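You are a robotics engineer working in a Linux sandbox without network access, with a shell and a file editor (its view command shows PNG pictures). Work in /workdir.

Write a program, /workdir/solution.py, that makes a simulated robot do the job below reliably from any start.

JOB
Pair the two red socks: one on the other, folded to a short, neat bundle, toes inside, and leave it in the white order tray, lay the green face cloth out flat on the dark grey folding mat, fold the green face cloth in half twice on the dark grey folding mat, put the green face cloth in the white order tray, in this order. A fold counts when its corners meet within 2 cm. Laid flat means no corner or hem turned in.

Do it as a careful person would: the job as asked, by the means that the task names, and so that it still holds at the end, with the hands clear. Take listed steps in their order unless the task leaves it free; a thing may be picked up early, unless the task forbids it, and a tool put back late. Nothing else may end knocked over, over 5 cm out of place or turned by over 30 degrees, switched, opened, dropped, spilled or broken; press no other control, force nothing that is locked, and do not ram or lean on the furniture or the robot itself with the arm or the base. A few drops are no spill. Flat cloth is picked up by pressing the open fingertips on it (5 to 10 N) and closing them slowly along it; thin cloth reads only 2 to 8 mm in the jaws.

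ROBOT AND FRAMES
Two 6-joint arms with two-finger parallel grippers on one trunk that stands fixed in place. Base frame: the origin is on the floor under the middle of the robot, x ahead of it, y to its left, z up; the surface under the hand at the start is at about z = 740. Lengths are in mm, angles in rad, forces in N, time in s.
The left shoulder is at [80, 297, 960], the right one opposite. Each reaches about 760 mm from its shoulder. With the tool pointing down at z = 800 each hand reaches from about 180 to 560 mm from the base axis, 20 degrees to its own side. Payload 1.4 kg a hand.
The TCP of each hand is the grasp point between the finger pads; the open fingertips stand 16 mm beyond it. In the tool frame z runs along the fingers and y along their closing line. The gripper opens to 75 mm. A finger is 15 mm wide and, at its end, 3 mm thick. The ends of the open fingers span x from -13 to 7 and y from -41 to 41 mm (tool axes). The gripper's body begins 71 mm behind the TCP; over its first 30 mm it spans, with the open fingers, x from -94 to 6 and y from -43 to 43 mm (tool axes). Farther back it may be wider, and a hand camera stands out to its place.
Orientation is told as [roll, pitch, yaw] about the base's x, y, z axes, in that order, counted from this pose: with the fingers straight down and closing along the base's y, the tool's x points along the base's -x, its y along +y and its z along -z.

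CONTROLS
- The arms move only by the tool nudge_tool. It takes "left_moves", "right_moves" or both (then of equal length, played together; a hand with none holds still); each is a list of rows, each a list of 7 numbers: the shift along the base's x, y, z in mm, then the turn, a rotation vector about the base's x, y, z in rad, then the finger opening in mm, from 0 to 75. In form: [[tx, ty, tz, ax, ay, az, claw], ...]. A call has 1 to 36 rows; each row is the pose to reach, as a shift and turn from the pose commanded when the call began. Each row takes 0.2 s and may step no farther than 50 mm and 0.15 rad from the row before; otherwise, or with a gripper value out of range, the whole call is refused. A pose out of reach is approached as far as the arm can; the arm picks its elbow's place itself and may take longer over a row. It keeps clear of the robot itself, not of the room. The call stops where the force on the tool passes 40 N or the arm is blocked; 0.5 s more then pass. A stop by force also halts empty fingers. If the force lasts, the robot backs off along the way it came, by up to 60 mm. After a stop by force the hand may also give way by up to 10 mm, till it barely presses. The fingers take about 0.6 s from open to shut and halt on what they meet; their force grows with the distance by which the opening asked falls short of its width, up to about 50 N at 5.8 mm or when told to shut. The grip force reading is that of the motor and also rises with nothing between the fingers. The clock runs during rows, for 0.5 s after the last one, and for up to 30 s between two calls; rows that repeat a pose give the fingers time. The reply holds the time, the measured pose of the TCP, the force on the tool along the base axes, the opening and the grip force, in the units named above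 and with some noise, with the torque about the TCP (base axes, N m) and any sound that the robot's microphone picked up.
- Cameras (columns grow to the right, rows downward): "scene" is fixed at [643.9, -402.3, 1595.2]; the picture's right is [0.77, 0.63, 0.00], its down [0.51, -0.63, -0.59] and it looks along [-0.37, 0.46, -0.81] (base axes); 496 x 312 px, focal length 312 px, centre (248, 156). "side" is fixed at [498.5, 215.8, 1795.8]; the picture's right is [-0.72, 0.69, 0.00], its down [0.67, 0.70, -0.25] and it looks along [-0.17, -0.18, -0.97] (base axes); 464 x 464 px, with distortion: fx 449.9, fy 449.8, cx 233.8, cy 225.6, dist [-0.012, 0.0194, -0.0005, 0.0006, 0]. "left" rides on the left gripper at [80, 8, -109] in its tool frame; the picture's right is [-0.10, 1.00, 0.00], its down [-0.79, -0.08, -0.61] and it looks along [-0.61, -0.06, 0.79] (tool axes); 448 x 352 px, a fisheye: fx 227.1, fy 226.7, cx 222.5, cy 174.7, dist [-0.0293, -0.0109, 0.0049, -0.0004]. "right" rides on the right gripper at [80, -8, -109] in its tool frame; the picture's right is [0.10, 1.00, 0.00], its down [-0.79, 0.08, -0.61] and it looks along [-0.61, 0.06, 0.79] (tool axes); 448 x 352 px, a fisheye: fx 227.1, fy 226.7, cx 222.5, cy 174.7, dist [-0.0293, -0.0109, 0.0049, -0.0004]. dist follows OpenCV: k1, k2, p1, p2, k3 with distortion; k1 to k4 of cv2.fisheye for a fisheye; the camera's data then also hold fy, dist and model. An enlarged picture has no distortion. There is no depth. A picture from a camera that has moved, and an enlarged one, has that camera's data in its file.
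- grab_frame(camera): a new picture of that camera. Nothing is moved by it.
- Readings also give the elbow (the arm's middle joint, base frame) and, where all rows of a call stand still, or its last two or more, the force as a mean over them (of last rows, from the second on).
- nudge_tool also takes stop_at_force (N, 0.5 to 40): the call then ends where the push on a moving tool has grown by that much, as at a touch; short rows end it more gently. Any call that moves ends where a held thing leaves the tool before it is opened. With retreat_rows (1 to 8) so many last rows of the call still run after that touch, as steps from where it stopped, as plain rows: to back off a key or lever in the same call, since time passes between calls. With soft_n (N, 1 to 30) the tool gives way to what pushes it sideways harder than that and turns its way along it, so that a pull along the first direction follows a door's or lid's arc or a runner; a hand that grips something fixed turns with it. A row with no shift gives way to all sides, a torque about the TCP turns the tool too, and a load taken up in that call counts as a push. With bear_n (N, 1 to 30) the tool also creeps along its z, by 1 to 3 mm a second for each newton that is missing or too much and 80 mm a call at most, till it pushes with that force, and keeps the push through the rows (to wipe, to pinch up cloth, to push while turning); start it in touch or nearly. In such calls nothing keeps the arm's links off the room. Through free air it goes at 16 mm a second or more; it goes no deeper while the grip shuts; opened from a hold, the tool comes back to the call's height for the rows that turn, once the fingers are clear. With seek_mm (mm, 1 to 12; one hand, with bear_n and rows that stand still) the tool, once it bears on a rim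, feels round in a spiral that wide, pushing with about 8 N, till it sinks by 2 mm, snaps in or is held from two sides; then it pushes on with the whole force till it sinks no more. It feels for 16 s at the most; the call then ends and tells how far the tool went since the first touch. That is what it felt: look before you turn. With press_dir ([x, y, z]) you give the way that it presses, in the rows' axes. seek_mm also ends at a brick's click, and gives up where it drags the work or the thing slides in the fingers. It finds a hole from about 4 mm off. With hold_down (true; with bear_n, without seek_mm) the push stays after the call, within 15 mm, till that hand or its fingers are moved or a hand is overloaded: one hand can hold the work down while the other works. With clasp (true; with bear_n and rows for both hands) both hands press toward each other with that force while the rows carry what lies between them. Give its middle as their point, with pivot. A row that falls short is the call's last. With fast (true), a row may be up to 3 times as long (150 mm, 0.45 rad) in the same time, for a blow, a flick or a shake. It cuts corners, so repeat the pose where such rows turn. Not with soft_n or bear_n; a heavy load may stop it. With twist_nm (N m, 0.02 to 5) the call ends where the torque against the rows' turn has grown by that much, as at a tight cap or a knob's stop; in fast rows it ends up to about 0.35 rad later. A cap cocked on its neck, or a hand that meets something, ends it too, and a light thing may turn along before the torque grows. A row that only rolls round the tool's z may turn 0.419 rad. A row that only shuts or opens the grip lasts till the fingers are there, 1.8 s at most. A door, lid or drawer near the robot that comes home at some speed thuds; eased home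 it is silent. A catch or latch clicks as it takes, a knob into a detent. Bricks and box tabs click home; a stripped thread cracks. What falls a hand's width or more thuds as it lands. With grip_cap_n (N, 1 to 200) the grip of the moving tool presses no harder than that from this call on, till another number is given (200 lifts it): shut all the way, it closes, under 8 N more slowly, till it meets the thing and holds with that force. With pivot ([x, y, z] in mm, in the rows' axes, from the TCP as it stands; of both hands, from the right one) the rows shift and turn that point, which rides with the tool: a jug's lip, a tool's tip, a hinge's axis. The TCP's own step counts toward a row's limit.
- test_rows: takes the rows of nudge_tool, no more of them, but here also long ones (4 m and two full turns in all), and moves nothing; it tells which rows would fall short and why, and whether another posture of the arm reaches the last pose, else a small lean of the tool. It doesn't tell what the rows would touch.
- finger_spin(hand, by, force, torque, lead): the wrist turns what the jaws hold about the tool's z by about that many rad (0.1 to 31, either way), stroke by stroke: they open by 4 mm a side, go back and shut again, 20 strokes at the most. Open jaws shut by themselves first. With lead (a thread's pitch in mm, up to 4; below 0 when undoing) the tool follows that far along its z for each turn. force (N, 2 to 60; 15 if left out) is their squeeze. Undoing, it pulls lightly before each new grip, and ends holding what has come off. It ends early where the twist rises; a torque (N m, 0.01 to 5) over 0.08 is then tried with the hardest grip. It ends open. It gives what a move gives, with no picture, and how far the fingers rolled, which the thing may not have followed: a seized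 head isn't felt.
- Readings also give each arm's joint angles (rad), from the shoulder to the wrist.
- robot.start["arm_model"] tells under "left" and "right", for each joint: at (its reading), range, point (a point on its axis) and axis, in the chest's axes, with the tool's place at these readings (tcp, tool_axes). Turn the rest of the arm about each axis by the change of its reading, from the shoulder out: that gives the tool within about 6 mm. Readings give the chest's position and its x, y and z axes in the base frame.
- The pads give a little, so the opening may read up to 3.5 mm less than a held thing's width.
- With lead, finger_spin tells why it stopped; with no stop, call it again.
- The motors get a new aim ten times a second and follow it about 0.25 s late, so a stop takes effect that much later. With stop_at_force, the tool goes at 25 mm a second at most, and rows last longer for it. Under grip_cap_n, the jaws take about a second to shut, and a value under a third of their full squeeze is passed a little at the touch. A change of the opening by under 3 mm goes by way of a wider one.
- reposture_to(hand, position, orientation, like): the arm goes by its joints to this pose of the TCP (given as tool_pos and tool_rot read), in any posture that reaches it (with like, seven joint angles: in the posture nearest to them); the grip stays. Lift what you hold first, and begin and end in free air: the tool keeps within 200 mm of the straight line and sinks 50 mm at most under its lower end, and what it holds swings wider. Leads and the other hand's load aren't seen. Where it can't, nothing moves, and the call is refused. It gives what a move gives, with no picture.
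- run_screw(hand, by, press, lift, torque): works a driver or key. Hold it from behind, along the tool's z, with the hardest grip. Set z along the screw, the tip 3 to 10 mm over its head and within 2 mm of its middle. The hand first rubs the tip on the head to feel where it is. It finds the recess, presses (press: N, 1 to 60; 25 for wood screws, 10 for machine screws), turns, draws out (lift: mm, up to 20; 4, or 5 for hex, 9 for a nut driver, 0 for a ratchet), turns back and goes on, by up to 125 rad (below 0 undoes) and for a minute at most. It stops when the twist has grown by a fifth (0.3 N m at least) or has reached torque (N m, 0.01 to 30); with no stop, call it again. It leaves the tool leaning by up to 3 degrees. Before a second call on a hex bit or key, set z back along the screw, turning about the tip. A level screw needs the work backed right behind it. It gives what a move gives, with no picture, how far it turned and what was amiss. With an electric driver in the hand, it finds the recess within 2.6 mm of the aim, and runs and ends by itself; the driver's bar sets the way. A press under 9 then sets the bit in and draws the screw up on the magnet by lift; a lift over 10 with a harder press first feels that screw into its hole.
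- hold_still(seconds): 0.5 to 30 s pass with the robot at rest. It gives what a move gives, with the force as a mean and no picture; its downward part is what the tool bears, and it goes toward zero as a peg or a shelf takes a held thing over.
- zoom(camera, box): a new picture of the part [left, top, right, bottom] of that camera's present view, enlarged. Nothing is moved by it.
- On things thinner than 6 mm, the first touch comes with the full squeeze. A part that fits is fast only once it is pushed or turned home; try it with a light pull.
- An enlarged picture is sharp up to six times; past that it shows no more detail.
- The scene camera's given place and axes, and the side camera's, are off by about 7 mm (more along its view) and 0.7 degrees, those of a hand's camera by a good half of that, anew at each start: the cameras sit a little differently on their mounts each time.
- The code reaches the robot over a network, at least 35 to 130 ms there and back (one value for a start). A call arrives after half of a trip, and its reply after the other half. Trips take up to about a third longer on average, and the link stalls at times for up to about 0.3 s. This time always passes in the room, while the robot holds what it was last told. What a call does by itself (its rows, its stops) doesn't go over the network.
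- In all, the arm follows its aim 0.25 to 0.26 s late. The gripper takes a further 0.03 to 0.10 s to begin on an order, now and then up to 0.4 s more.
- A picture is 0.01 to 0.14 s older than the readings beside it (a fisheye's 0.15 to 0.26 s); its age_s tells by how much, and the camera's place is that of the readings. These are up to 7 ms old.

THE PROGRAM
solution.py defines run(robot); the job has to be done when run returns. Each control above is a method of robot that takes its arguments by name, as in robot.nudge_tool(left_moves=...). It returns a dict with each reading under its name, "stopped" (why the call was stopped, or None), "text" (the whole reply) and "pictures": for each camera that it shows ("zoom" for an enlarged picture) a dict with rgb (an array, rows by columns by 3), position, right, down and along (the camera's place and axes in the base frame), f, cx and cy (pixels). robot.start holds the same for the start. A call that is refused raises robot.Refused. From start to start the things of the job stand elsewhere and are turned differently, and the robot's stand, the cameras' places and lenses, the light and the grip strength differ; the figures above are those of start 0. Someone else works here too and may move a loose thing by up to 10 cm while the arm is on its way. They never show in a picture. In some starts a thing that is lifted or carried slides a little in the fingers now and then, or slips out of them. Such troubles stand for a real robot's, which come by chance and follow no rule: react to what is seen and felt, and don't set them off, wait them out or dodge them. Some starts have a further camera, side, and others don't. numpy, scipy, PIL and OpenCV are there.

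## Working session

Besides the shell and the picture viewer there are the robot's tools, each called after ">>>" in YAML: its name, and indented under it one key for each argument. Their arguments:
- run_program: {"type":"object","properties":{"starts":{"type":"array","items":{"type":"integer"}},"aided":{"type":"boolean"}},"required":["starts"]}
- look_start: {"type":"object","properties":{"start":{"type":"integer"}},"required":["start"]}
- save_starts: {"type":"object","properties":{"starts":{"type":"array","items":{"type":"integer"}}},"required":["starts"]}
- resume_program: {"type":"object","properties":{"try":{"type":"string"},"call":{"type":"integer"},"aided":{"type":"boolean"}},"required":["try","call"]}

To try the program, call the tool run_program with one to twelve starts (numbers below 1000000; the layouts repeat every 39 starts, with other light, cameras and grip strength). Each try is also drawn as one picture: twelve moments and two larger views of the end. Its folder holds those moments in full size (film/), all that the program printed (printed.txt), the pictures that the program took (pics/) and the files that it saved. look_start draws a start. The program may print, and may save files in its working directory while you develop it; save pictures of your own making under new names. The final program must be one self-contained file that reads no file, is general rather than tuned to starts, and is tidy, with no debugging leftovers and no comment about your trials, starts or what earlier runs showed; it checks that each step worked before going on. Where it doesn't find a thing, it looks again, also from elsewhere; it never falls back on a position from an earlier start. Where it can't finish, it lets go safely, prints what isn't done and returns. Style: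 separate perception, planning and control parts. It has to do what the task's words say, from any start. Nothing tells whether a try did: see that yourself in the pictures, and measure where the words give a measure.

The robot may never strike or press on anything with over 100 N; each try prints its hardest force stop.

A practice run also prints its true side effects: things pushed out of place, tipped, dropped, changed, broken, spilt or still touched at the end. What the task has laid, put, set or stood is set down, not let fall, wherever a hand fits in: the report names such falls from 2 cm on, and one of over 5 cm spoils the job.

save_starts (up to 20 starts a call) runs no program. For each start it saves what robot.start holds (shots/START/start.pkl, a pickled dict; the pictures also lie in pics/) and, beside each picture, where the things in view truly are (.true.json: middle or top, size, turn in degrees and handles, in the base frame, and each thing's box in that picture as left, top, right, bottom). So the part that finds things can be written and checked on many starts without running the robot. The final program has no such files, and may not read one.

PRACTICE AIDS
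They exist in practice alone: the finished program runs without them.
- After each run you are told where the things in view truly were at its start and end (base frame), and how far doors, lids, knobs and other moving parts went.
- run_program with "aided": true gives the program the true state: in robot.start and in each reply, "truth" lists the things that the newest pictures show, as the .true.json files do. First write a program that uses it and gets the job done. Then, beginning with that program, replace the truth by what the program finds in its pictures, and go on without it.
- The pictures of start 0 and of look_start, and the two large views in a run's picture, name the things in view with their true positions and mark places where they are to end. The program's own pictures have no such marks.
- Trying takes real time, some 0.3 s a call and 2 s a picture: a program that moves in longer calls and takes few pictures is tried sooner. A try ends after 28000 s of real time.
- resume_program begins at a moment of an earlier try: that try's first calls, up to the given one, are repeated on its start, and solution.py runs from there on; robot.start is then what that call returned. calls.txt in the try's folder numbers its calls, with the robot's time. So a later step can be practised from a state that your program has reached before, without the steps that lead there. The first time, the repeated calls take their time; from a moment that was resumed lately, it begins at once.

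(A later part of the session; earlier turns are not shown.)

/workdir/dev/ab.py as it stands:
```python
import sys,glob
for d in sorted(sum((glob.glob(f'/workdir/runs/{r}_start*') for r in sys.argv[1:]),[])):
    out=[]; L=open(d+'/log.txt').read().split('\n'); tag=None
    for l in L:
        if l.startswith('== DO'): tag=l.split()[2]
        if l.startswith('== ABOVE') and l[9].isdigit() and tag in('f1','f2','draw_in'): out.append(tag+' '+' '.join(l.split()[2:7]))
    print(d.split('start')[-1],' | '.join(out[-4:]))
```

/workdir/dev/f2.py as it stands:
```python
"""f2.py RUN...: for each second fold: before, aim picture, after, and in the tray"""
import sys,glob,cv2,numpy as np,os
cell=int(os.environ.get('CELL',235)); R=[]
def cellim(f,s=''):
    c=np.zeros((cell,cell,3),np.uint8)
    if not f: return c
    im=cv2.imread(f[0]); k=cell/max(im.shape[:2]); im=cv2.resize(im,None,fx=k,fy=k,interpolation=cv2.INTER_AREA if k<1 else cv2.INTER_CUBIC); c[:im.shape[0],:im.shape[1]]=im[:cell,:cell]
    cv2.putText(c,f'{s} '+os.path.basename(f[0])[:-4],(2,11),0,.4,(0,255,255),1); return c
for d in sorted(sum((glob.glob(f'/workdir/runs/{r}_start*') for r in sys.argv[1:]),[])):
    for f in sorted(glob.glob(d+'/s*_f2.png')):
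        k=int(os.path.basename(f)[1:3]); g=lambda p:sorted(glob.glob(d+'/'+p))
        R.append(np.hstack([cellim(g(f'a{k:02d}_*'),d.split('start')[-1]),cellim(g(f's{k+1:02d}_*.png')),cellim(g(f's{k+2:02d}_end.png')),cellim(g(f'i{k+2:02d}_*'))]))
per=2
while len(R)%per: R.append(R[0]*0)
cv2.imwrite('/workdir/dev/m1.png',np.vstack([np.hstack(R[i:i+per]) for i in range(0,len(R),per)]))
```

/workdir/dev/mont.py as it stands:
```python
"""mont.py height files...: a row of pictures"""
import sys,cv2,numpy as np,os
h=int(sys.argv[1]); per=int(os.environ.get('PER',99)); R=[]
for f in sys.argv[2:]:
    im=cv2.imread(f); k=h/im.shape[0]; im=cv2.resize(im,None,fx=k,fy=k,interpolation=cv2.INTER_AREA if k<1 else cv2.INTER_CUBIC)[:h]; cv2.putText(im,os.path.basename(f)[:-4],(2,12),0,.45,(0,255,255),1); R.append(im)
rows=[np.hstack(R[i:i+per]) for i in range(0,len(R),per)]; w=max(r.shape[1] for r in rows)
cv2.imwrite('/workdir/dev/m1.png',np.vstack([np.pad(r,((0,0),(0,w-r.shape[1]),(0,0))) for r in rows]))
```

```bash
cd /workdir; ls runs/054_start1178 | tr '\n' ' '; ls runs/054_start1178/film runs/054_start1178/pics | tail -12; python dev/ab.py 053 | cut -c1-200
```

```text
a12_267.png a12_268.png a13_290.png above02.pkl above03.pkl above04.pkl above05.pkl above07.pkl above08.pkl above09.pkl above11.pkl above12.pkl above13.pkl above14.pkl above15.pkl calls.txt film film.png i15_tray.png log.txt look01.pkl look02.pkl look03.pkl look04.pkl look05.pkl look06.pkl look07.pkl look08.pkl look09.pkl look10.pkl look11.pkl look12.pkl look13.pkl look14.pkl look15.pkl look16.pkl pics printed.txt rec.pkl s01_stack.png s02_toe.png s03_cuff.png s04_stow.png s04x_hang.png s05_end.png s06_drag.png s07_lay_out.png s08_lay_out.png s09_lay_out.png s10_lay_out.png s11_f1.png s12_f1.png s13_f2.png s14_draw_in.png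 s15_end.png s16_end.png solution.py xz.png 357_zoom.json
357_zoom.png
360_left.json
360_left.png
361_zoom.json
361_zoom.png
363_scene.json
363_scene.png
364_zoom.json
364_zoom.png
365_zoom.json
365_zoom.png
1095 
1096 f1 137 293 147 280 t12 | f2 153 140 138 157 t8 | draw_in 150 142 139 151 t5
1098 f1 138 289 139 278 t4 | f2 145 138 143 152 t12 | draw_in 150 142 142 148 t13
1101 f1 138 287 142 285 t8 | f2 137 141 141 151 t7 | draw_in 152 140 138 149 t11
1107 f1 137 294 148 290 t14 | f2 155 143 141 158 t10
1112 f1 140 293 145 282 t4 | f2 149 142 144 153 t9 | draw_in 162 146 141 150 t12
1116 f1 280 278 275 278 t3 | f1 140 287 142 284 t3 | f2 141 149 146 154 t6 | draw_in 147 143 145 153 t8
1120 f1 142 294 142 285 t5 | f2 141 290 139 277 t6 | f2 136 144 150 159 t4 | draw_in 144 135 149 153 t6
1121 f1 136 290 147 292 t9 | f2 140 145 139 156 t7 | draw_in 152 145 137 150 t16
1124 f1 143 294 140 288 t8 | f2 142 144 144 154 t12 | draw_in 152 144 143 153 t12
1129 f1 139 294 139 278 t2 | f2 142 142 144 154 t9 | draw_in 147 143 140 148 t11
1130 f1 140 292 143 290 t3 | f2 147 144 147 156 t7 | draw_in 150 145 144 150 t13
```

```bash
cd /workdir; diff dev/src_053/p4_plan.py src/p4_plan.py | grep -n -i -A6 -B2 "second\|SPRING\|INNER" | cut -c1-170 | head -70; diff dev/src_053/p6_job.py src/p6_job.py | head -90 | cut -c1-170; sed -i 's/^cell=int(os.environ.get(.CELL.,235))/cell=int(os.environ.get("CELL",235))/' dev/f2.py; python dev/f2.py 053
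```

```text
61->             plans.append(dearer(plan, doubt + crowded / 8 + 0.2 * abs(twist) + abs(x - 460) / 300))
62-321c345,348
63:< INNER_LEAD = 8.0
64----
65:> INNER_LEAD = 5.0
66-> 
67:> # The stiff spine draws the second fold's edge back, so it is set down this far beyond its goal and toward the hems.
68:> SPRING_BACK = np.array([10.0, 5.0])
69-333c360
70-<     options = [(2 + chance.random(), Edge(heap.rim(way), way)) for way in direction(chance.uniform(0, 7) + np.arange(6))]
71----
72->     options = [(2.5 + chance.doubt(0.3), Edge(heap.rim(way), way)) for way in chance.ways(6)]
73-335c362
74-<         cost = chance.normal(0, 0.1) - 0.3 * corner.score - (corner.p - heap.centre) @ leading / 28000
--
80->             cost += 0.2 * (np.pi / 2 - heading(line)) ** 2 + max(0, 130 - line[1]) / 60 + chance.doubt(0.07)
81-381c408
82:<     return plan_one_hand(space, SECOND_FOLD, Edge(taken, out), Edge(other + INNER_LEAD / 3 * out, -out))
83----
84:>     return plan_one_hand(space, SECOND_FOLD, Edge(taken, out), Edge(other + SPRING_BACK @ [-out, left_of(out)], -out))
10c10
< OVER_THE_RIM = ((207, 88), (133, 92), (82, 78), (37, 55), (0, 26))
---
> OVER_THE_RIM = ((213, 92), (139, 97), (86, 82), (39, 57), (0, 26))
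19c19
<     def _take_edges(self, sight, plan, staying=0.0):
---
>     def _take_edges(self, sight, plan, staying=0.0, inward=6.0):
22c22
<         The edges are lifted a little, and put back unless all their layers have come along.
---
>         The edges are lifted a little, and inward, and put back unless all their layers have come along.
36c36
<         body.move({hand: [Way(taken[hand] - 6 * level(out) + 28 * UP)] for hand, out in outs.items()}, speed=100, rest=1)
---
>         body.move({hand: [Way(taken[hand] - inward * level(out) + 28 * UP)] for hand, out in outs.items()}, 100, rest=1)
55,56c55,56
<     def fold(self, sight, plan, staying=0.0):
<         """Leads the edges over an arch to their goals; where the fingers took them a little off, so they are left."""
---
>     def _arches(self, sight, plan, staying=0.0):
>         """Takes the edges. Returns where to leave them, as far off as they were taken, and the arches that lead there."""
58c58
<         for hand, miss in self._take_edges(sight, plan, staying).items():
---
>         for hand, miss in self._take_edges(sight, plan, staying, 16).items():
64a65,68
>         return targets, arches
> 
>     def fold_socks(self, sight, plan):
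>         targets, arches = self._arches(sight, plan)
69,71c73,79
<         """Folds true: each hand first looks at its goal from the posture in which it will set the edge down."""
<         self.body.hover(plan.last, 40, 60)
<         self.fold(sight, plan._replace(last=self.eyes.aimed(sight, plan.last)), 0.8)
---
>         """Folds true: short of the goal each hand looks where the lower layer now lies."""
>         targets, arches = self._arches(sight, plan, 0.75)
>         self.body.move({hand: ways[:-2] for hand, ways in arches.items()}, speed=[120] + [150] * 3 + [120], rest=2)
>         shifts = {hand: self.eyes.aim(sight, hand, plan.last[hand].p, goal.out) for hand, goal in plan.goals.items()}
>         self.body.move({hand: [Way(way.p + shifts[hand], way.R) for way in ways[-2:]] for hand, ways in arches.items()},
>                        speed=110, rest=1)
>         self._leave_edges(plan, {hand: target + shifts[hand] for hand, target in targets.items()})
154a163
>         self.body.wait(2.0)
177c186
<         self.chance = np.random.default_rng(0)
---
>         self.chance = Chance()
196c205
<         self.keep_at(self.sock_step, 24)
---
>         self.keep_at(self.sock_step, 36)
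198c207
<         self.keep_at(self.cloth_step, 36)
---
>         self.keep_at(self.cloth_step, 48)
242a252
>         self.chance.note(sights[-1])
271c281
<         self.handling.fold(sight, plan)
---
>         self.handling.fold_socks(sight, plan)
291c301
<             return is_flat_sock(sights[k], socks[k]) + lie + self.chance.normal(0, 0.1)
---
>             return is_flat_sock(sights[k], socks[k]) * (2 + socks[k].face / 2) + lie + self.chance.doubt(0.1)
303a314
>         self.chance.note(sight)
332c343
<         if not in_tray and not doubled and sight.area > self.chance.uniform(0.3, 0.5) * CLOTH_SIDE ** 2:
---
>         if not in_tray and not doubled and sight.area > (0.4 + self.chance.doubt(0.05)) * CLOTH_SIDE ** 2:
```

View /workdir/dev/m1.png

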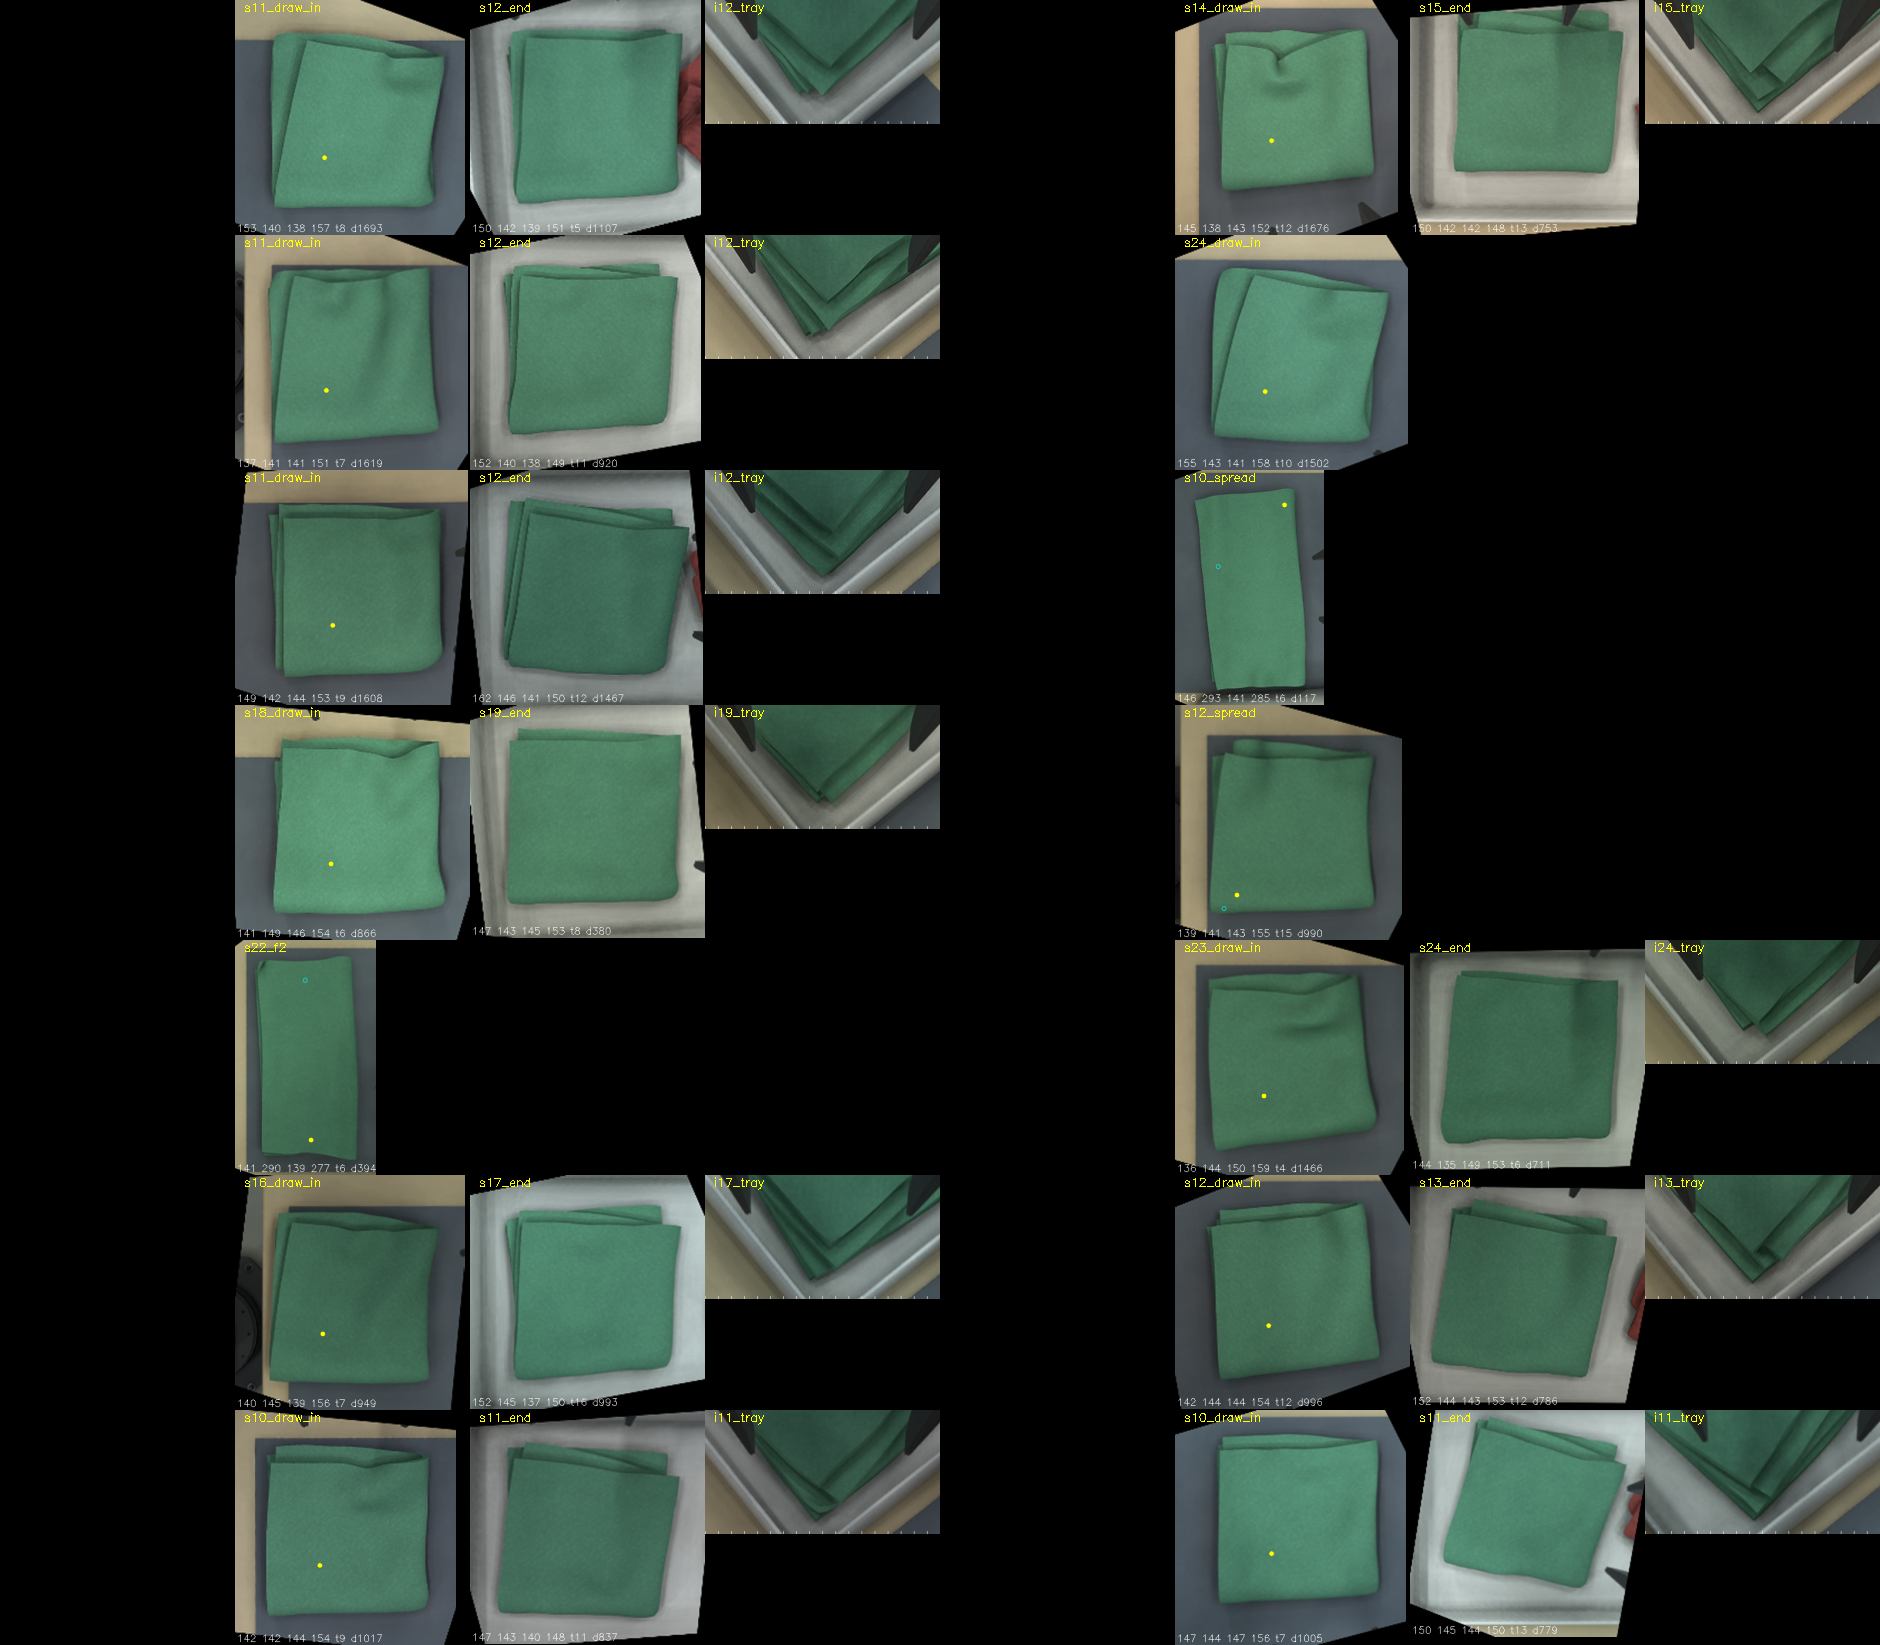

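```bash
cd /workdir; grep -A26 "DO lay_out" runs/054_start1182/log.txt | tail -27 | cut -c1-190; grep -A22 "DO lay_out" runs/054_start1188/log.txt | tail -23 | cut -c1-190; grep -A16 "DO f2" runs/054_start1172/log.txt | cut -c1-150;  ls runs/054_start1182/pics | grep png | sed -n '55,90p' | tr '\n' ' '; ls runs/054_start1182/film runs/054_start1188/film | tr '\n' ' '
```

```text
== DO lay_out -2.6 l[340.5 218.5]y-85l8>[328.4 261.1]y-95 r[370.1 -24. ]y95l12>[313.9  15.5]y85 edges l[316.5 216.8]>[304.4 262.5] r[346.3 -27. ]>[289.9  16.9]
#179 [319|1869] nudge  L17 [325.7 217.5 821.2] Fz=1.7 g=33.4/0 R17 [355.6 -26.3 822. ] Fz=1.2 g=33.0/0
drift [ 0. -1.] 0.006
drift [1. 6.] 0.004
#182 [320|1875] nudge  L3 [324.8 217.1 770.7] Fz=2.0 g=33.4/0 R3 [358.8 -21.1 771.3] Fz=1.5 g=33.0/0
#183 [321|1877] nudge  L2 [325.5 216.7 743.9] Fz=2.4 g=33.4/0 R2 [354.4 -18.9 745.9] Fz=2.4 g=33.0/0
close_in l [ 0.8  1.1 26.5] > [ 1.4  0.6 -0.3] r [ 4.2 -1.7 26.7] > [-0.2  0.5  1.3]
#184 [322|1880] nudge  L2 [324.8 216.6 740.7] Fz=6.8 g=33.5/1 R2 [354.5 -17.9 742.9] Fz=9.1 g=33.2/1
#185 [324|1888] nudge {'grip_cap_n': 200} L7 [340.7 217.1 740.9] Fz=8.1 g=3.6/55 R7 [365.4 -17.3 743.4] Fz=9.6 g=3.7/23
#186 [326|1891] nudge {'grip_cap_n': 45} L2 [341.5 217.4 741.5] Fz=3.8 g=3.6/55 R2 [369.7 -16.  745.2] Fz=3.0 g=3.2/55
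#187 [327|1895] nudge  L3 [344.2 217.6 764.5] Fz=-2.0 g=3.6/55 R3 [369.6 -17.8 761.5] Fz=-2.2 g=3.2/55
#188 [329|1905] nudge  L9 [ 575.3  232.2 1068.6] Fz=-4.2 g=3.6/55 R9 [ 558.7   18.1 1069.8] Fz=-4.4 g=2.2/55
#189 [330|1909] nudge  L2 [ 573.2  245.6 1062.3] Fz=-5.2 g=3.6/55 R2 [ 559.     4.2 1041.3] Fz=2.9 g=2.2/55
#190 [332|1913] nudge  L3 [ 573.2  241.1 1061.8] Fz=-3.6 g=3.6/55 R3 [ 558.2   -8.1 1046.3] Fz=4.4 g=2.2/55
#191 [334|1920] nudge  L8 [ 696.9  233.8 1034.9] Fz=-3.9 g=3.6/55 R8 [ 685.2  -10.7 1036.5] Fz=-3.1 g=2.2/55
#192 [338|1933] nudge  L17 [331.8 258.8 757.2] Fz=-2.5 g=3.4/55 R17 [315.   17.7 755.6] Fz=-3.4 g=2.2/55
#193 [339|1936] nudge  L1 [329.1 262.6 756.8] Fz=-2.0 g=3.4/55 R1 [315.5  17.1 758. ] Fz=-2.8 g=2.2/55
#194 [340|1939] nudge  L1 [330.2 262.6 756.8] Fz=-1.7 g=3.4/56 R1 [314.7  15.8 756.7] Fz=-2.2 g=2.2/56
#195 [340|1943] nudge  L1 [329.5 263.5 756. ] Fz=-0.7 g=3.4/55 R1 [314.4  15.5 757.6] Fz=-2.4 g=2.2/55
close_in l [ 3.2 -7.3  2.2] > [ 0.9 -2.6  1. ] r [1.4 7.4 0.6] > [0.9 5.2 2.6]
#196 [342|1949] nudge  L5 [315.5 282.4 810.1] Fz=-0.3 g=29.6/0 R5 [293.2 -12.3 802.7] Fz=-1.4 g=29.8/0
#197 [347|1964] nudge  L17 [259.1 496.7 938.6] Fz=-3.5 g=39.7/0 R17 [ 261.3 -497.   939. ] Fz=-3.2 g=40.0/0
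== LOOK 10 call 200 73 405 73 405 t60 d4516 m-441 y23 at [220.7 544.6] tray [500. 414.]
== DO drag -3.0 l[281.1 364.1]y-40l0>[482.5  50.9]y5 edges l[267.  344.6]>[493.8  29.7]
#202 [353|1986] nudge  L10 [272.2 348.7 819.2] Fz=1.1 g=32.8/0
drift [-26. -19.] 0.228
SETBACK the fabric is not where it was
== DO lay_out -2.0 l[471.4  59.3]y-135l4>[327.5 146.1]y-90 r[ 308.5 -113.4]y40l12>[326.9 -99.9]y85 edges l[487.9  41.9]>[303.5 146.2] r[ 323.4 -132.2]>[302.9 -99.8]
#335 [588|3201] nudge  L24 [463.8  65.8 820.6] Fz=0.5 g=33.3/0
#336 [591|3205] nudge  R13 [ 324.5 -123.4  822.4] Fz=1.2 g=33.0/0
drift [ 1. -3.] 0.004
drift [1. 3.] 0.004
#339 [593|3209] nudge  L3 [486.8  49.7 771.9] Fz=-0.6 g=33.3/0 R3 [ 325.2 -121.7  772.1] Fz=2.3 g=33.0/0
#340 [594|3212] nudge  L2 [489.9  42.9 752.8] Fz=1.7 g=33.3/0 R2 [ 319.1 -124.5  745.7] Fz=2.8 g=33.0/0
close_in l [ 2.7  5.1 28.2] > [ 5.9 -1.8  9.1] r [ 5.1  1.3 27.5] > [-1.  -1.4  1.1]
#341 [595|3215] nudge  L2 [486.6  43.1 740.3] Fz=6.5 g=33.3/0 R2 [ 320.2 -123.4  741.9] Fz=7.1 g=33.0/0
#342 [597|3225] nudge {'grip_cap_n': 200} L7 [478.9  52.  740.9] Fz=7.9 g=2.8/34 R7 [ 309.7 -109.6  743.3] Fz=11.7 g=3.1/27
#343 [598|3230] nudge {'grip_cap_n': 45} L2 [477.8  52.7 742.2] Fz=1.2 g=3.1/34 R2 [ 310.1 -109.   744.1] Fz=7.0 g=2.7/57
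#344 [599|3236] nudge  L3 [472.8  57.3 765. ] Fz=-3.0 g=3.1/34 R3 [ 308.4 -108.1  764.1] Fz=-2.3 g=2.7/57
#345 [602|3250] nudge  L10 [ 577.3  128.4 1040.6] Fz=-0.5 g=2.2/57 R10 [ 575.8  -81.6 1070.8] Fz=-6.6 g=2.4/57
#346 [603|3255] nudge  L2 [ 577.7  140.9 1046.2] Fz=4.5 g=2.2/57 R2 [ 576.9  -96.1 1044.1] Fz=3.9 g=2.4/57
#347 [604|3260] nudge  L3 [ 578.   142.4 1046.1] Fz=4.7 g=2.2/57 R3 [ 577.1 -110.2 1047.4] Fz=5.1 g=2.4/58
#348 [606|3264] nudge  L3 [ 580.   136.2 1047.1] Fz=5.0 g=2.2/57 R3 [ 577.5 -122.1 1049.6] Fz=4.3 g=2.4/57
#349 [608|3273] nudge  L8 [ 699.4  146.8 1039.8] Fz=-2.2 g=2.2/58 R8 [ 700.  -104.9 1040.1] Fz=-3.4 g=2.3/57
#350 [612|3291] nudge  L17 [332.9 142.2 760.7] Fz=-2.1 g=2.2/57 R17 [ 333.5 -103.9  754.9] Fz=-2.6 g=2.3/57
#351 [613|3295] nudge  L1 [330.1 145.6 758.3] Fz=-3.0 g=2.2/57 R1 [ 331.3 -105.1  760.2] Fz=-1.8 g=2.3/57
#352 [614|3299] nudge  L1 [328.9 145.5 756.6] Fz=-2.4 g=2.2/57 R1 [ 326.6 -107.6  757.1] Fz=-2.9 g=2.3/57
#353 [614|3302] nudge  L1 [329.  146.7 756.2] Fz=-2.9 g=2.2/58 R1 [ 327.1 -107.5  756.7] Fz=-3.7 g=2.3/57
close_in l [ 5.3 -8.9  5.7] > [ 1.5 -4.4  1.2] r [ 6.7  9.3 -0.1] > [0.2 5.6 1.7]
#354 [616|3309] nudge  L5 [311.9 172.2 808.1] Fz=-0.8 g=30.0/0 R5 [ 307.8 -133.5  806.8] Fz=-1.0 g=29.8/0
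== DO f2 0.3 r[357.3  90.1]y0l24>[ 339.4 -165.7]y-5 edges r[358.4 112.1]>[ 338.3 -187.7]
place [414.1 -27. ] 0.9874709141451574 lead [0. 0. 0.] tilts [1.0]
#256 [459|2125] nudge  R18 [349.9 104.  823.6] Fz=0.7 g=34.1/0
drift [ 0. -1.] 0.036
#258 [460|2130] nudge  R3 [353.3 107.9 775.8] Fz=2.0 g=34.1/0
#259 [461|2133] nudge  R2 [358.2 110.3 751.1] Fz=2.4 g=34.1/0
close_in r [-4.   1.8 28.9] > [0.9 4.2 4.2]
#260 [462|2141] nudge  R2 [358.  110.2 746.5] Fz=9.9 g=34.1/0
#261 [464|2156] nudge {'grip_cap_n': 200} R7 [367.3  95.7 747.8] Fz=9.8 g=3.0/12
#262 [465|2162] nudge {'grip_cap_n': 45} R2 [368.3  94.4 749.6] Fz=4.0 g=2.1/59
#263 [466|2171] nudge  R3 [363.6  73.9 759.4] Fz=-4.0 g=2.1/59
#264 [468|2178] nudge  R2 [381.7 109.3 788.7] Fz=0.1 g=2.1/59
close_in r [ -4.7 -28.5  -2.2] > [13.4  6.9 27.1]
#265 [469|2187] nudge  R5 [354.6 106.8 813.1] Fz=-2.5 g=30.2/0
#266 [473|2193] nudge  R17 [ 256.9 -497.3  938.2] Fz=-2.1 g=39.8/0
SETBACK the fabric is not in the fingers
#267 [474|2194] nudge  L1 [258.  498.5 940.2] Fz=-2.3 g=40.1/0 R1 [ 256.7 -497.9  939.7] Fz=-2.1 g=39.8/0
134_left.png 146_scene.png 147_scene.png 148_zoom.png 149_zoom.png 152_left.png 153_right.png 173_scene.png 174_scene.png 175_zoom.png 176_zoom.png 178_left.png 179_zoom.png 182_left.png 183_right.png 197_scene.png 198_scene.png 199_zoom.png 200_zoom.png 202_left.png 203_zoom.png 206_left.png 207_right.png 226_scene.png 227_scene.png 228_zoom.png 229_zoom.png 231_left.png 234_scene.png 235_scene.png 236_zoom.png 237_zoom.png 239_left.png 251_scene.png 252_scene.png 253_zoom.png runs/054_start1182/film: 00_0s.png 01_64s.png 02_152s.png 03_243s.png 04_357s.png 05_395s.png 06_453s.png 07_498s.png 08_535s.png 09_565s.png 10_598s.png 11_622s.png  runs/054_start1188/film: 00_0s.png 01_35s.png 02_62s.png 03_89s.png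 04_118s.png 05_147s.png 06_208s.png 07_265s.png 08_335s.png 09_420s.png 10_522s.png 11_620s.png 
```

```bash
cd /workdir; d=runs/054_start1182; e=runs/054_start1188; PER=4 python dev/mont.py 360 $d/pics/202_left.png $d/pics/199_zoom.png $d/film/04_357s.png $d/pics/231_left.png $d/film/05_395s.png $d/film/11_622s.png $e/film/11_620s.png $(ls $e/pics/*.png | tail -1)
```

```text
(no output)
```

View /workdir/dev/m1.png

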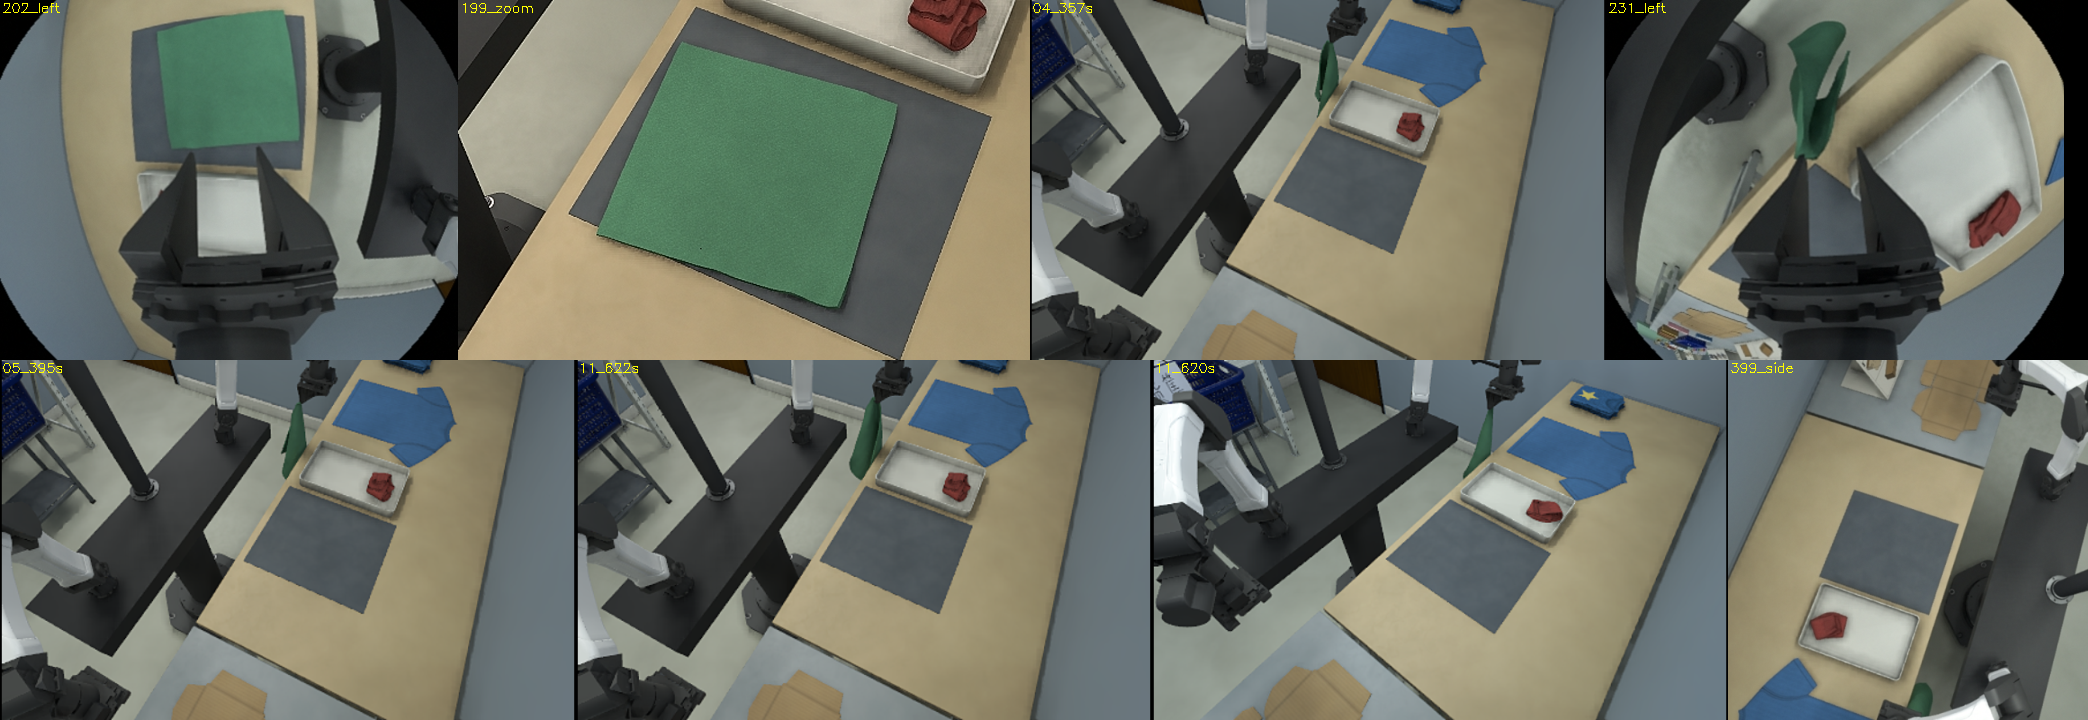

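```bash
cd /workdir; cat > dev/many.py <<'E'
"""many.py cell per glob...: square cells labelled by start"""
import sys,glob,cv2,numpy as np,os
cell,per=int(sys.argv[1]),int(sys.argv[2]); R=[]
for f in sum((sorted(glob.glob(g)) for g in sys.argv[3:]),[]):
    im=cv2.imread(f); k=cell/max(im.shape[:2]); im=cv2.resize(im,None,fx=k,fy=k,interpolation=cv2.INTER_AREA if k<1 else cv2.INTER_CUBIC); c=np.zeros((cell,cell,3),np.uint8); c[:im.shape[0],:im.shape[1]]=im[:cell,:cell]
    cv2.putText(c,f.split('start')[-1][:-4].replace('/',' '),(2,11),0,.4,(0,255,255),1); R.append(c)
while len(R)%per: R.append(R[0]*0)
cv2.imwrite('/workdir/dev/m1.png',np.vstack([np.hstack(R[i:i+per]) for i in range(0,len(R),per)]))
E
python dev/many.py 235 8 'runs/05[34]*/s*_stow.png'; grep -B3 -A1 "out of reach," runs/05[34]*/log.txt | grep -v "1191\|drift\|close_in" | cut -c15-290
```

```text
1095/log.txt-#216 [377|1565] nudge  L3 [237.1 -45.8 789.9] Fz=1.2 g=29.3/0
1095/log.txt-#217 [378|1566] nudge  L3 [237.9 -51.1 749.5] Fz=2.6 g=29.3/0
1095/log.txt:#218 [379|1571] nudge  L2 [235.6 -50.2 745.6] Fz=6.9 g=29.3/0 !left hand out of reach, : row 2 (row 2: the arm would meet the robot's body; short by 3.0 mm and 0.0 rad)
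1095/log.txt:SETBACK left hand out of reach, approached as far as the arm can
1095/log.txt-#219 [380|1574] nudge  L1 [235.3 -49.3 745.5] Fz=7.0 g=39.9/0 R1 [ 257.4 -496.6  937.6] Fz=-3.4 g=39.5/0

1095/log.txt-== DO spread 3.7 l[213.2 -25.8]y-155l36>[227.8 191.9]y-10 edges l[217.8 -45.3]>[227.8 211.9]
1095/log.txt-#225 [395|1598] nudge  L26 [215.9 -28.3 805. ] Fz=2.0 g=29.6/0
1095/log.txt:#227 [396|1602] nudge  L3 [217.  -30.5 758. ] Fz=0.7 g=29.6/0 !left hand out of reach, : row 2 (row 2: the arm would meet the robot's body; short by 3.0 mm and 0.0 rad)
1095/log.txt:SETBACK left hand out of reach, approached as far as the arm can
1095/log.txt-#228 [398|1605] nudge  L1 [218.8 -31.  757.7] Fz=1.1 g=39.7/0 R1 [ 259.3 -497.2  938.4] Fz=-2.5 g=39.5/0

1095/log.txt-#234 [413|1627] nudge  L26 [221.6 -39.6 818.4] Fz=1.0 g=29.8/0
1095/log.txt-#236 [415|1630] nudge  L3 [224.  -44.  769.8] Fz=2.1 g=29.8/0
1095/log.txt:#237 [416|1632] nudge  L2 [224.1 -43.9 754. ] Fz=2.2 g=29.8/0 !left hand out of reach, : row 2 (row 2: the arm would meet the robot's body; short by 6.0 mm and 0.0 rad)
1095/log.txt:SETBACK left hand out of reach, approached as far as the arm can
1095/log.txt-#238 [416|1635] nudge  L1 [225.3 -45.2 754. ] Fz=1.7 g=39.8/0 R1 [ 259.5 -498.1  938.7] Fz=-1.2 g=39.5/0

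1095/log.txt-#244 [432|1660] nudge  L26 [219.5 -36.  813.5] Fz=2.1 g=28.9/0
1095/log.txt-#246 [433|1663] nudge  L3 [222.6 -41.6 766.5] Fz=1.4 g=28.9/0
1095/log.txt:#247 [434|1664] nudge  L1 [223.1 -43.6 756.6] Fz=2.2 g=28.9/0 !left hand out of reach, : row 1 (row 1: the arm would meet the robot's body; short by 9.0 mm and 0.0 rad)
1095/log.txt:SETBACK left hand out of reach, approached as far as the arm can
1095/log.txt-#248 [436|1666] nudge  L1 [223.4 -44.3 756.4] Fz=1.7 g=39.7/0 R1 [ 260.2 -497.9  938.9] Fz=-1.6 g=39.5/0

1095/log.txt-#254 [451|1689] nudge  L26 [218.2 -38.9 815.4] Fz=1.7 g=29.5/0
1095/log.txt-#256 [452|1691] nudge  L3 [220.8 -42.1 767.1] Fz=1.4 g=29.5/0
1095/log.txt:#257 [453|1693] nudge  L2 [221.6 -44.3 756.9] Fz=2.2 g=29.5/0 !left hand out of reach, : row 2 (row 2: the arm would meet the robot's body; short by 8.0 mm and 0.0 rad)
1095/log.txt:SETBACK left hand out of reach, approached as far as the arm can
1095/log.txt-#258 [455|1695] nudge  L1 [221.8 -44.5 757. ] Fz=1.8 g=40.6/0 R1 [ 260.4 -498.4  939.1] Fz=-1.1 g=39.5/0

1095/log.txt-#264 [470|1718] nudge  L26 [219.4 -34.5 811. ] Fz=2.0 g=29.4/0
1095/log.txt-#266 [472|1720] nudge  L3 [222.8 -41.1 763.2] Fz=2.1 g=29.4/0
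1095/log.txt:#267 [472|1722] nudge  L1 [224.  -44.  755.5] Fz=2.8 g=29.4/0 !left hand out of reach, : row 1 (row 1: the arm would meet the robot's body; short by 6.0 mm and 0.0 rad)
1095/log.txt:SETBACK left hand out of reach, approached as far as the arm can
1095/log.txt-#268 [474|1724] nudge  L1 [223.9 -43.6 755.1] Fz=2.4 g=39.5/0 R1 [ 260.  -498.5  938.8] Fz=-0.3 g=39.5/0

1095/log.txt-#274 [489|1747] nudge  L26 [217.8 -37.8 817. ] Fz=1.2 g=29.4/0
1095/log.txt-#276 [490|1750] nudge  L3 [220.4 -42.3 768.7] Fz=1.2 g=29.4/0
1095/log.txt:#277 [492|1752] nudge  L2 [221.7 -45.6 755.9] Fz=1.3 g=29.4/0 !left hand out of reach, : row 2 (row 2: the arm would meet the robot's body; short by 9.0 mm and 0.0 rad)
1095/log.txt:SETBACK left hand out of reach, approached as far as the arm can
1095/log.txt-#278 [492|1753] nudge  L1 [222.5 -45.5 755.8] Fz=1.5 g=40.2/0 R1 [ 260.6 -497.9  938.6] Fz=-1.0 g=39.5/0

1095/log.txt-#284 [508|1774] nudge  L26 [218.6 -33.9 815.2] Fz=1.8 g=29.0/0
1095/log.txt-#286 [509|1777] nudge  L3 [221.1 -39.4 765.5] Fz=1.5 g=29.0/0
1095/log.txt:#287 [510|1778] nudge  L1 [221.5 -41.2 754.7] Fz=2.4 g=29.0/0 !left hand out of reach, : row 1 (row 1: the arm would meet the robot's body; short by 7.0 mm and 0.0 rad)
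1095/log.txt:SETBACK left hand out of reach, approached as far as the arm can
1095/log.txt-#288 [511|1782] nudge  L1 [221.6 -41.9 754.7] Fz=1.4 g=39.9/0 R1 [ 261.1 -497.7  938.6] Fz=-0.4 g=39.5/0

1095/log.txt-#294 [527|1803] nudge  L26 [218.8 -38.3 815.7] Fz=1.7 g=29.4/0
1095/log.txt-#296 [528|1806] nudge  L3 [222.5 -44.7 768.6] Fz=2.0 g=29.4/0
1095/log.txt:#297 [529|1807] nudge  L2 [223.9 -46.2 755.6] Fz=2.3 g=29.4/0 !left hand out of reach, : row 2 (row 2: the arm would meet the robot's body; short by 7.0 mm and 0.0 rad)
1095/log.txt:SETBACK left hand out of reach, approached as far as the arm can
1095/log.txt-#298 [530|1809] nudge  L1 [223.  -47.4 755.3] Fz=1.7 g=40.4/0 R1 [ 260.4 -498.4  938.6] Fz=-0.9 g=39.5/0

1095/log.txt-#304 [546|1828] nudge  L26 [217.6 -36.1 812.6] Fz=2.1 g=29.5/0
1095/log.txt-#306 [547|1830] nudge  L3 [220.7 -41.1 765.4] Fz=1.6 g=29.5/0
1095/log.txt:#307 [548|1831] nudge  L1 [221.4 -43.2 757.1] Fz=3.1 g=29.5/0 !left hand out of reach, : row 1 (row 1: the arm would meet the robot's body; short by 10.0 mm and 0.0 rad)
1095/log.txt:SETBACK left hand out of reach, approached as far as the arm can
1095/log.txt-#308 [549|1832] nudge  L1 [221.2 -43.  756.3] Fz=1.0 g=40.2/0 R1 [ 260.6 -498.2  938.2] Fz=-1.1 g=39.5/0

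1095/log.txt-#314 [564|1851] nudge  L26 [217.6 -34.8 816.7] Fz=0.9 g=29.1/0
1095/log.txt-#316 [566|1853] nudge  L3 [220.5 -40.4 768.1] Fz=2.7 g=29.1/0
1095/log.txt:#317 [567|1855] nudge  L2 [221.3 -42.3 754.8] Fz=2.1 g=29.1/0 !left hand out of reach, : row 2 (row 2: the arm would meet the robot's body; short by 8.0 mm and 0.0 rad)
1095/log.txt:SETBACK left hand out of reach, approached as far as the arm can
1095/log.txt-#318 [568|1856] nudge  L1 [221.  -42.7 754.9] Fz=1.9 g=40.0/0 R1 [ 260.3 -498.   938. ] Fz=-1.6 g=39.5/0

1095/log.txt-#324 [583|1875] nudge  L26 [220.4 -40.8 816.3] Fz=1.8 g=28.7/0
1095/log.txt-#326 [585|1877] nudge  L3 [221.2 -43.9 768. ] Fz=0.6 g=28.7/0
1095/log.txt:#327 [586|1878] nudge  L2 [221.5 -44.9 757.6] Fz=1.9 g=28.7/0 !left hand out of reach, : row 2 (row 2: the arm would meet the robot's body; short by 10.0 mm and 0.0 rad)
1095/log.txt:SETBACK left hand out of reach, approached as far as the arm can
1095/log.txt-#328 [587|1880] nudge  L1 [222.2 -44.5 756.9] Fz=1.3 g=40.0/0 R1 [ 260.6 -497.7  938. ] Fz=-0.7 g=39.5/0

1095/log.txt-#334 [603|1899] nudge  L26 [220.9 -39.1 814.1] Fz=1.4 g=29.5/0
1095/log.txt-#336 [604|1901] nudge  L3 [222.  -41.9 764.6] Fz=1.3 g=29.5/0
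1095/log.txt:#337 [605|1902] nudge  L1 [222.7 -44.  755.6] Fz=2.2 g=29.5/0 !left hand out of reach, : row 1 (row 1: the arm would meet the robot's body; short by 6.0 mm and 0.0 rad)
1095/log.txt:SETBACK left hand out of reach, approached as far as the arm can
1095/log.txt-#338 [606|1904] nudge  L1 [222.9 -44.2 755.4] Fz=1.3 g=39.8/0 R1 [ 260.6 -497.8  937.9] Fz=-0.9 g=39.5/0

1095/log.txt-#344 [622|1922] nudge  L26 [217.9 -34.  814.9] Fz=1.4 g=28.4/0
1095/log.txt-#346 [623|1924] nudge  L3 [222.6 -41.9 765.5] Fz=1.0 g=28.4/0
1095/log.txt:#347 [624|1925] nudge  L1 [222.9 -43.6 756.3] Fz=2.1 g=28.4/0 !left hand out of reach, : row 1 (row 1: the arm would meet the robot's body; short by 7.0 mm and 0.0 rad)
1095/log.txt:SETBACK left hand out of reach, approached as far as the arm can
1095/log.txt-#348 [626|1927] nudge  L1 [223.1 -43.4 755.4] Fz=0.5 g=39.7/0 R1 [ 260.6 -497.7  937.8] Fz=-1.5 g=39.5/0
1095/log.txt-#349 [632|1932] nudge  L27 [255.8 497.5 930.9] Fz=-2.2 g=39.7/0 R27 [ 260.7 -498.2  937.8] Fz=0.5 g=39.5/0
1095/log.txt:STORY 632s stack !stopped in row 5 (right  stack toe !not in the spread spread spread spread spread !stopped in row 9 (left h spread spread spread !left hand out of reach,  spread !left hand out of reach,  spread !left hand out of reach,  spread !left hand out of

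1172/log.txt-== ABOVE 280 279 257 271 t40 d152 at [416.4 -62.4] off [ 1.  -0.7]
1172/log.txt-== DO lay_out -1.1 l[ 267.5 -120.5]y-45l8>[295.2  96.1]y-90 r[ 485.  -206.1]y-20l-4>[ 294.9 -149.9]y-75 edges l[ 258.1 -142.6]>[271.2  96.1] r[ 476.7 -228.7]>[ 270.9 -149.9]
1172/log.txt-#135 [243|1624] nudge  R13 [ 481.  -224.4  822.9] Fz=1.9 g=33.3/0
1172/log.txt:#136 [247|1629] nudge  L19 [ 253.6 -101.5  867.4] Fz=-1.9 g=32.7/0 !left hand out of reach, : row 16 (row 16: the arm would meet the other arm; short by 33.0 mm and 0.035 rad)
1172/log.txt:SETBACK left hand out of reach, approached as far as the arm can
1172/log.txt-#137 [248|1631] nudge  L1 [ 253.4 -100.7  869.2] Fz=-1.7 g=39.9/0 R1 [ 481.  -224.1  822.4] Fz=1.2 g=40.4/0

1172/log.txt-== ABOVE 280 279 257 270 t39 d137 at [416.5 -62.4] off [ 1.  -0.8]
1172/log.txt-== DO lay_out -1.2 l[ 267.5 -120.5]y-45l8>[295.2  96.1]y-90 r[ 485.  -206.2]y-15l-4>[ 294.9 -149.9]y-75 edges l[ 258.3 -142.7]>[271.2  96.1] r[ 476.8 -228.7]>[ 270.9 -149.9]
1172/log.txt-#148 [274|1673] nudge  R13 [ 481.  -222.9  823.6] Fz=2.7 g=33.0/0
1172/log.txt:#149 [279|1677] nudge  L19 [256.4 -94.8 867.4] Fz=-1.1 g=33.1/0 !left hand out of reach, : row 16 (row 16: the arm would meet the other arm; short by 43.0 mm and 0.052 rad)
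1172/log.txt:SETBACK left hand out of reach, approached as far as the arm can
1172/log.txt-#150 [280|1678] nudge  L1 [256.7 -94.1 867.3] Fz=-1.3 g=40.1/0 R1 [ 481.4 -223.1  823.2] Fz=1.4 g=40.2/0

1172/log.txt-#424 [749|3312] nudge  L5 [281.6 125.1 803.1] Fz=-1.4 g=29.9/0 R5 [ 274.4 -176.3  807.9] Fz=-1.6 g=30.2/0
1172/log.txt-#425 [753|3315] nudge  L17 [261.  497.7 939.8] Fz=-2.6 g=40.0/0 R17 [ 258.4 -498.   939. ] Fz=-2.0 g=40.3/0
1172/log.txt:STORY 753s stack toe cuff stow drag lay_out !left hand out of reach,  lay_out !left hand out of reach,  lay_out lay_out f1 !stopped in row 2 (left h f1 f2 !not in the spread spread spread spread spread lay_out lay_out FAIL(time) ['lay the face cloth out flat', 'f
```

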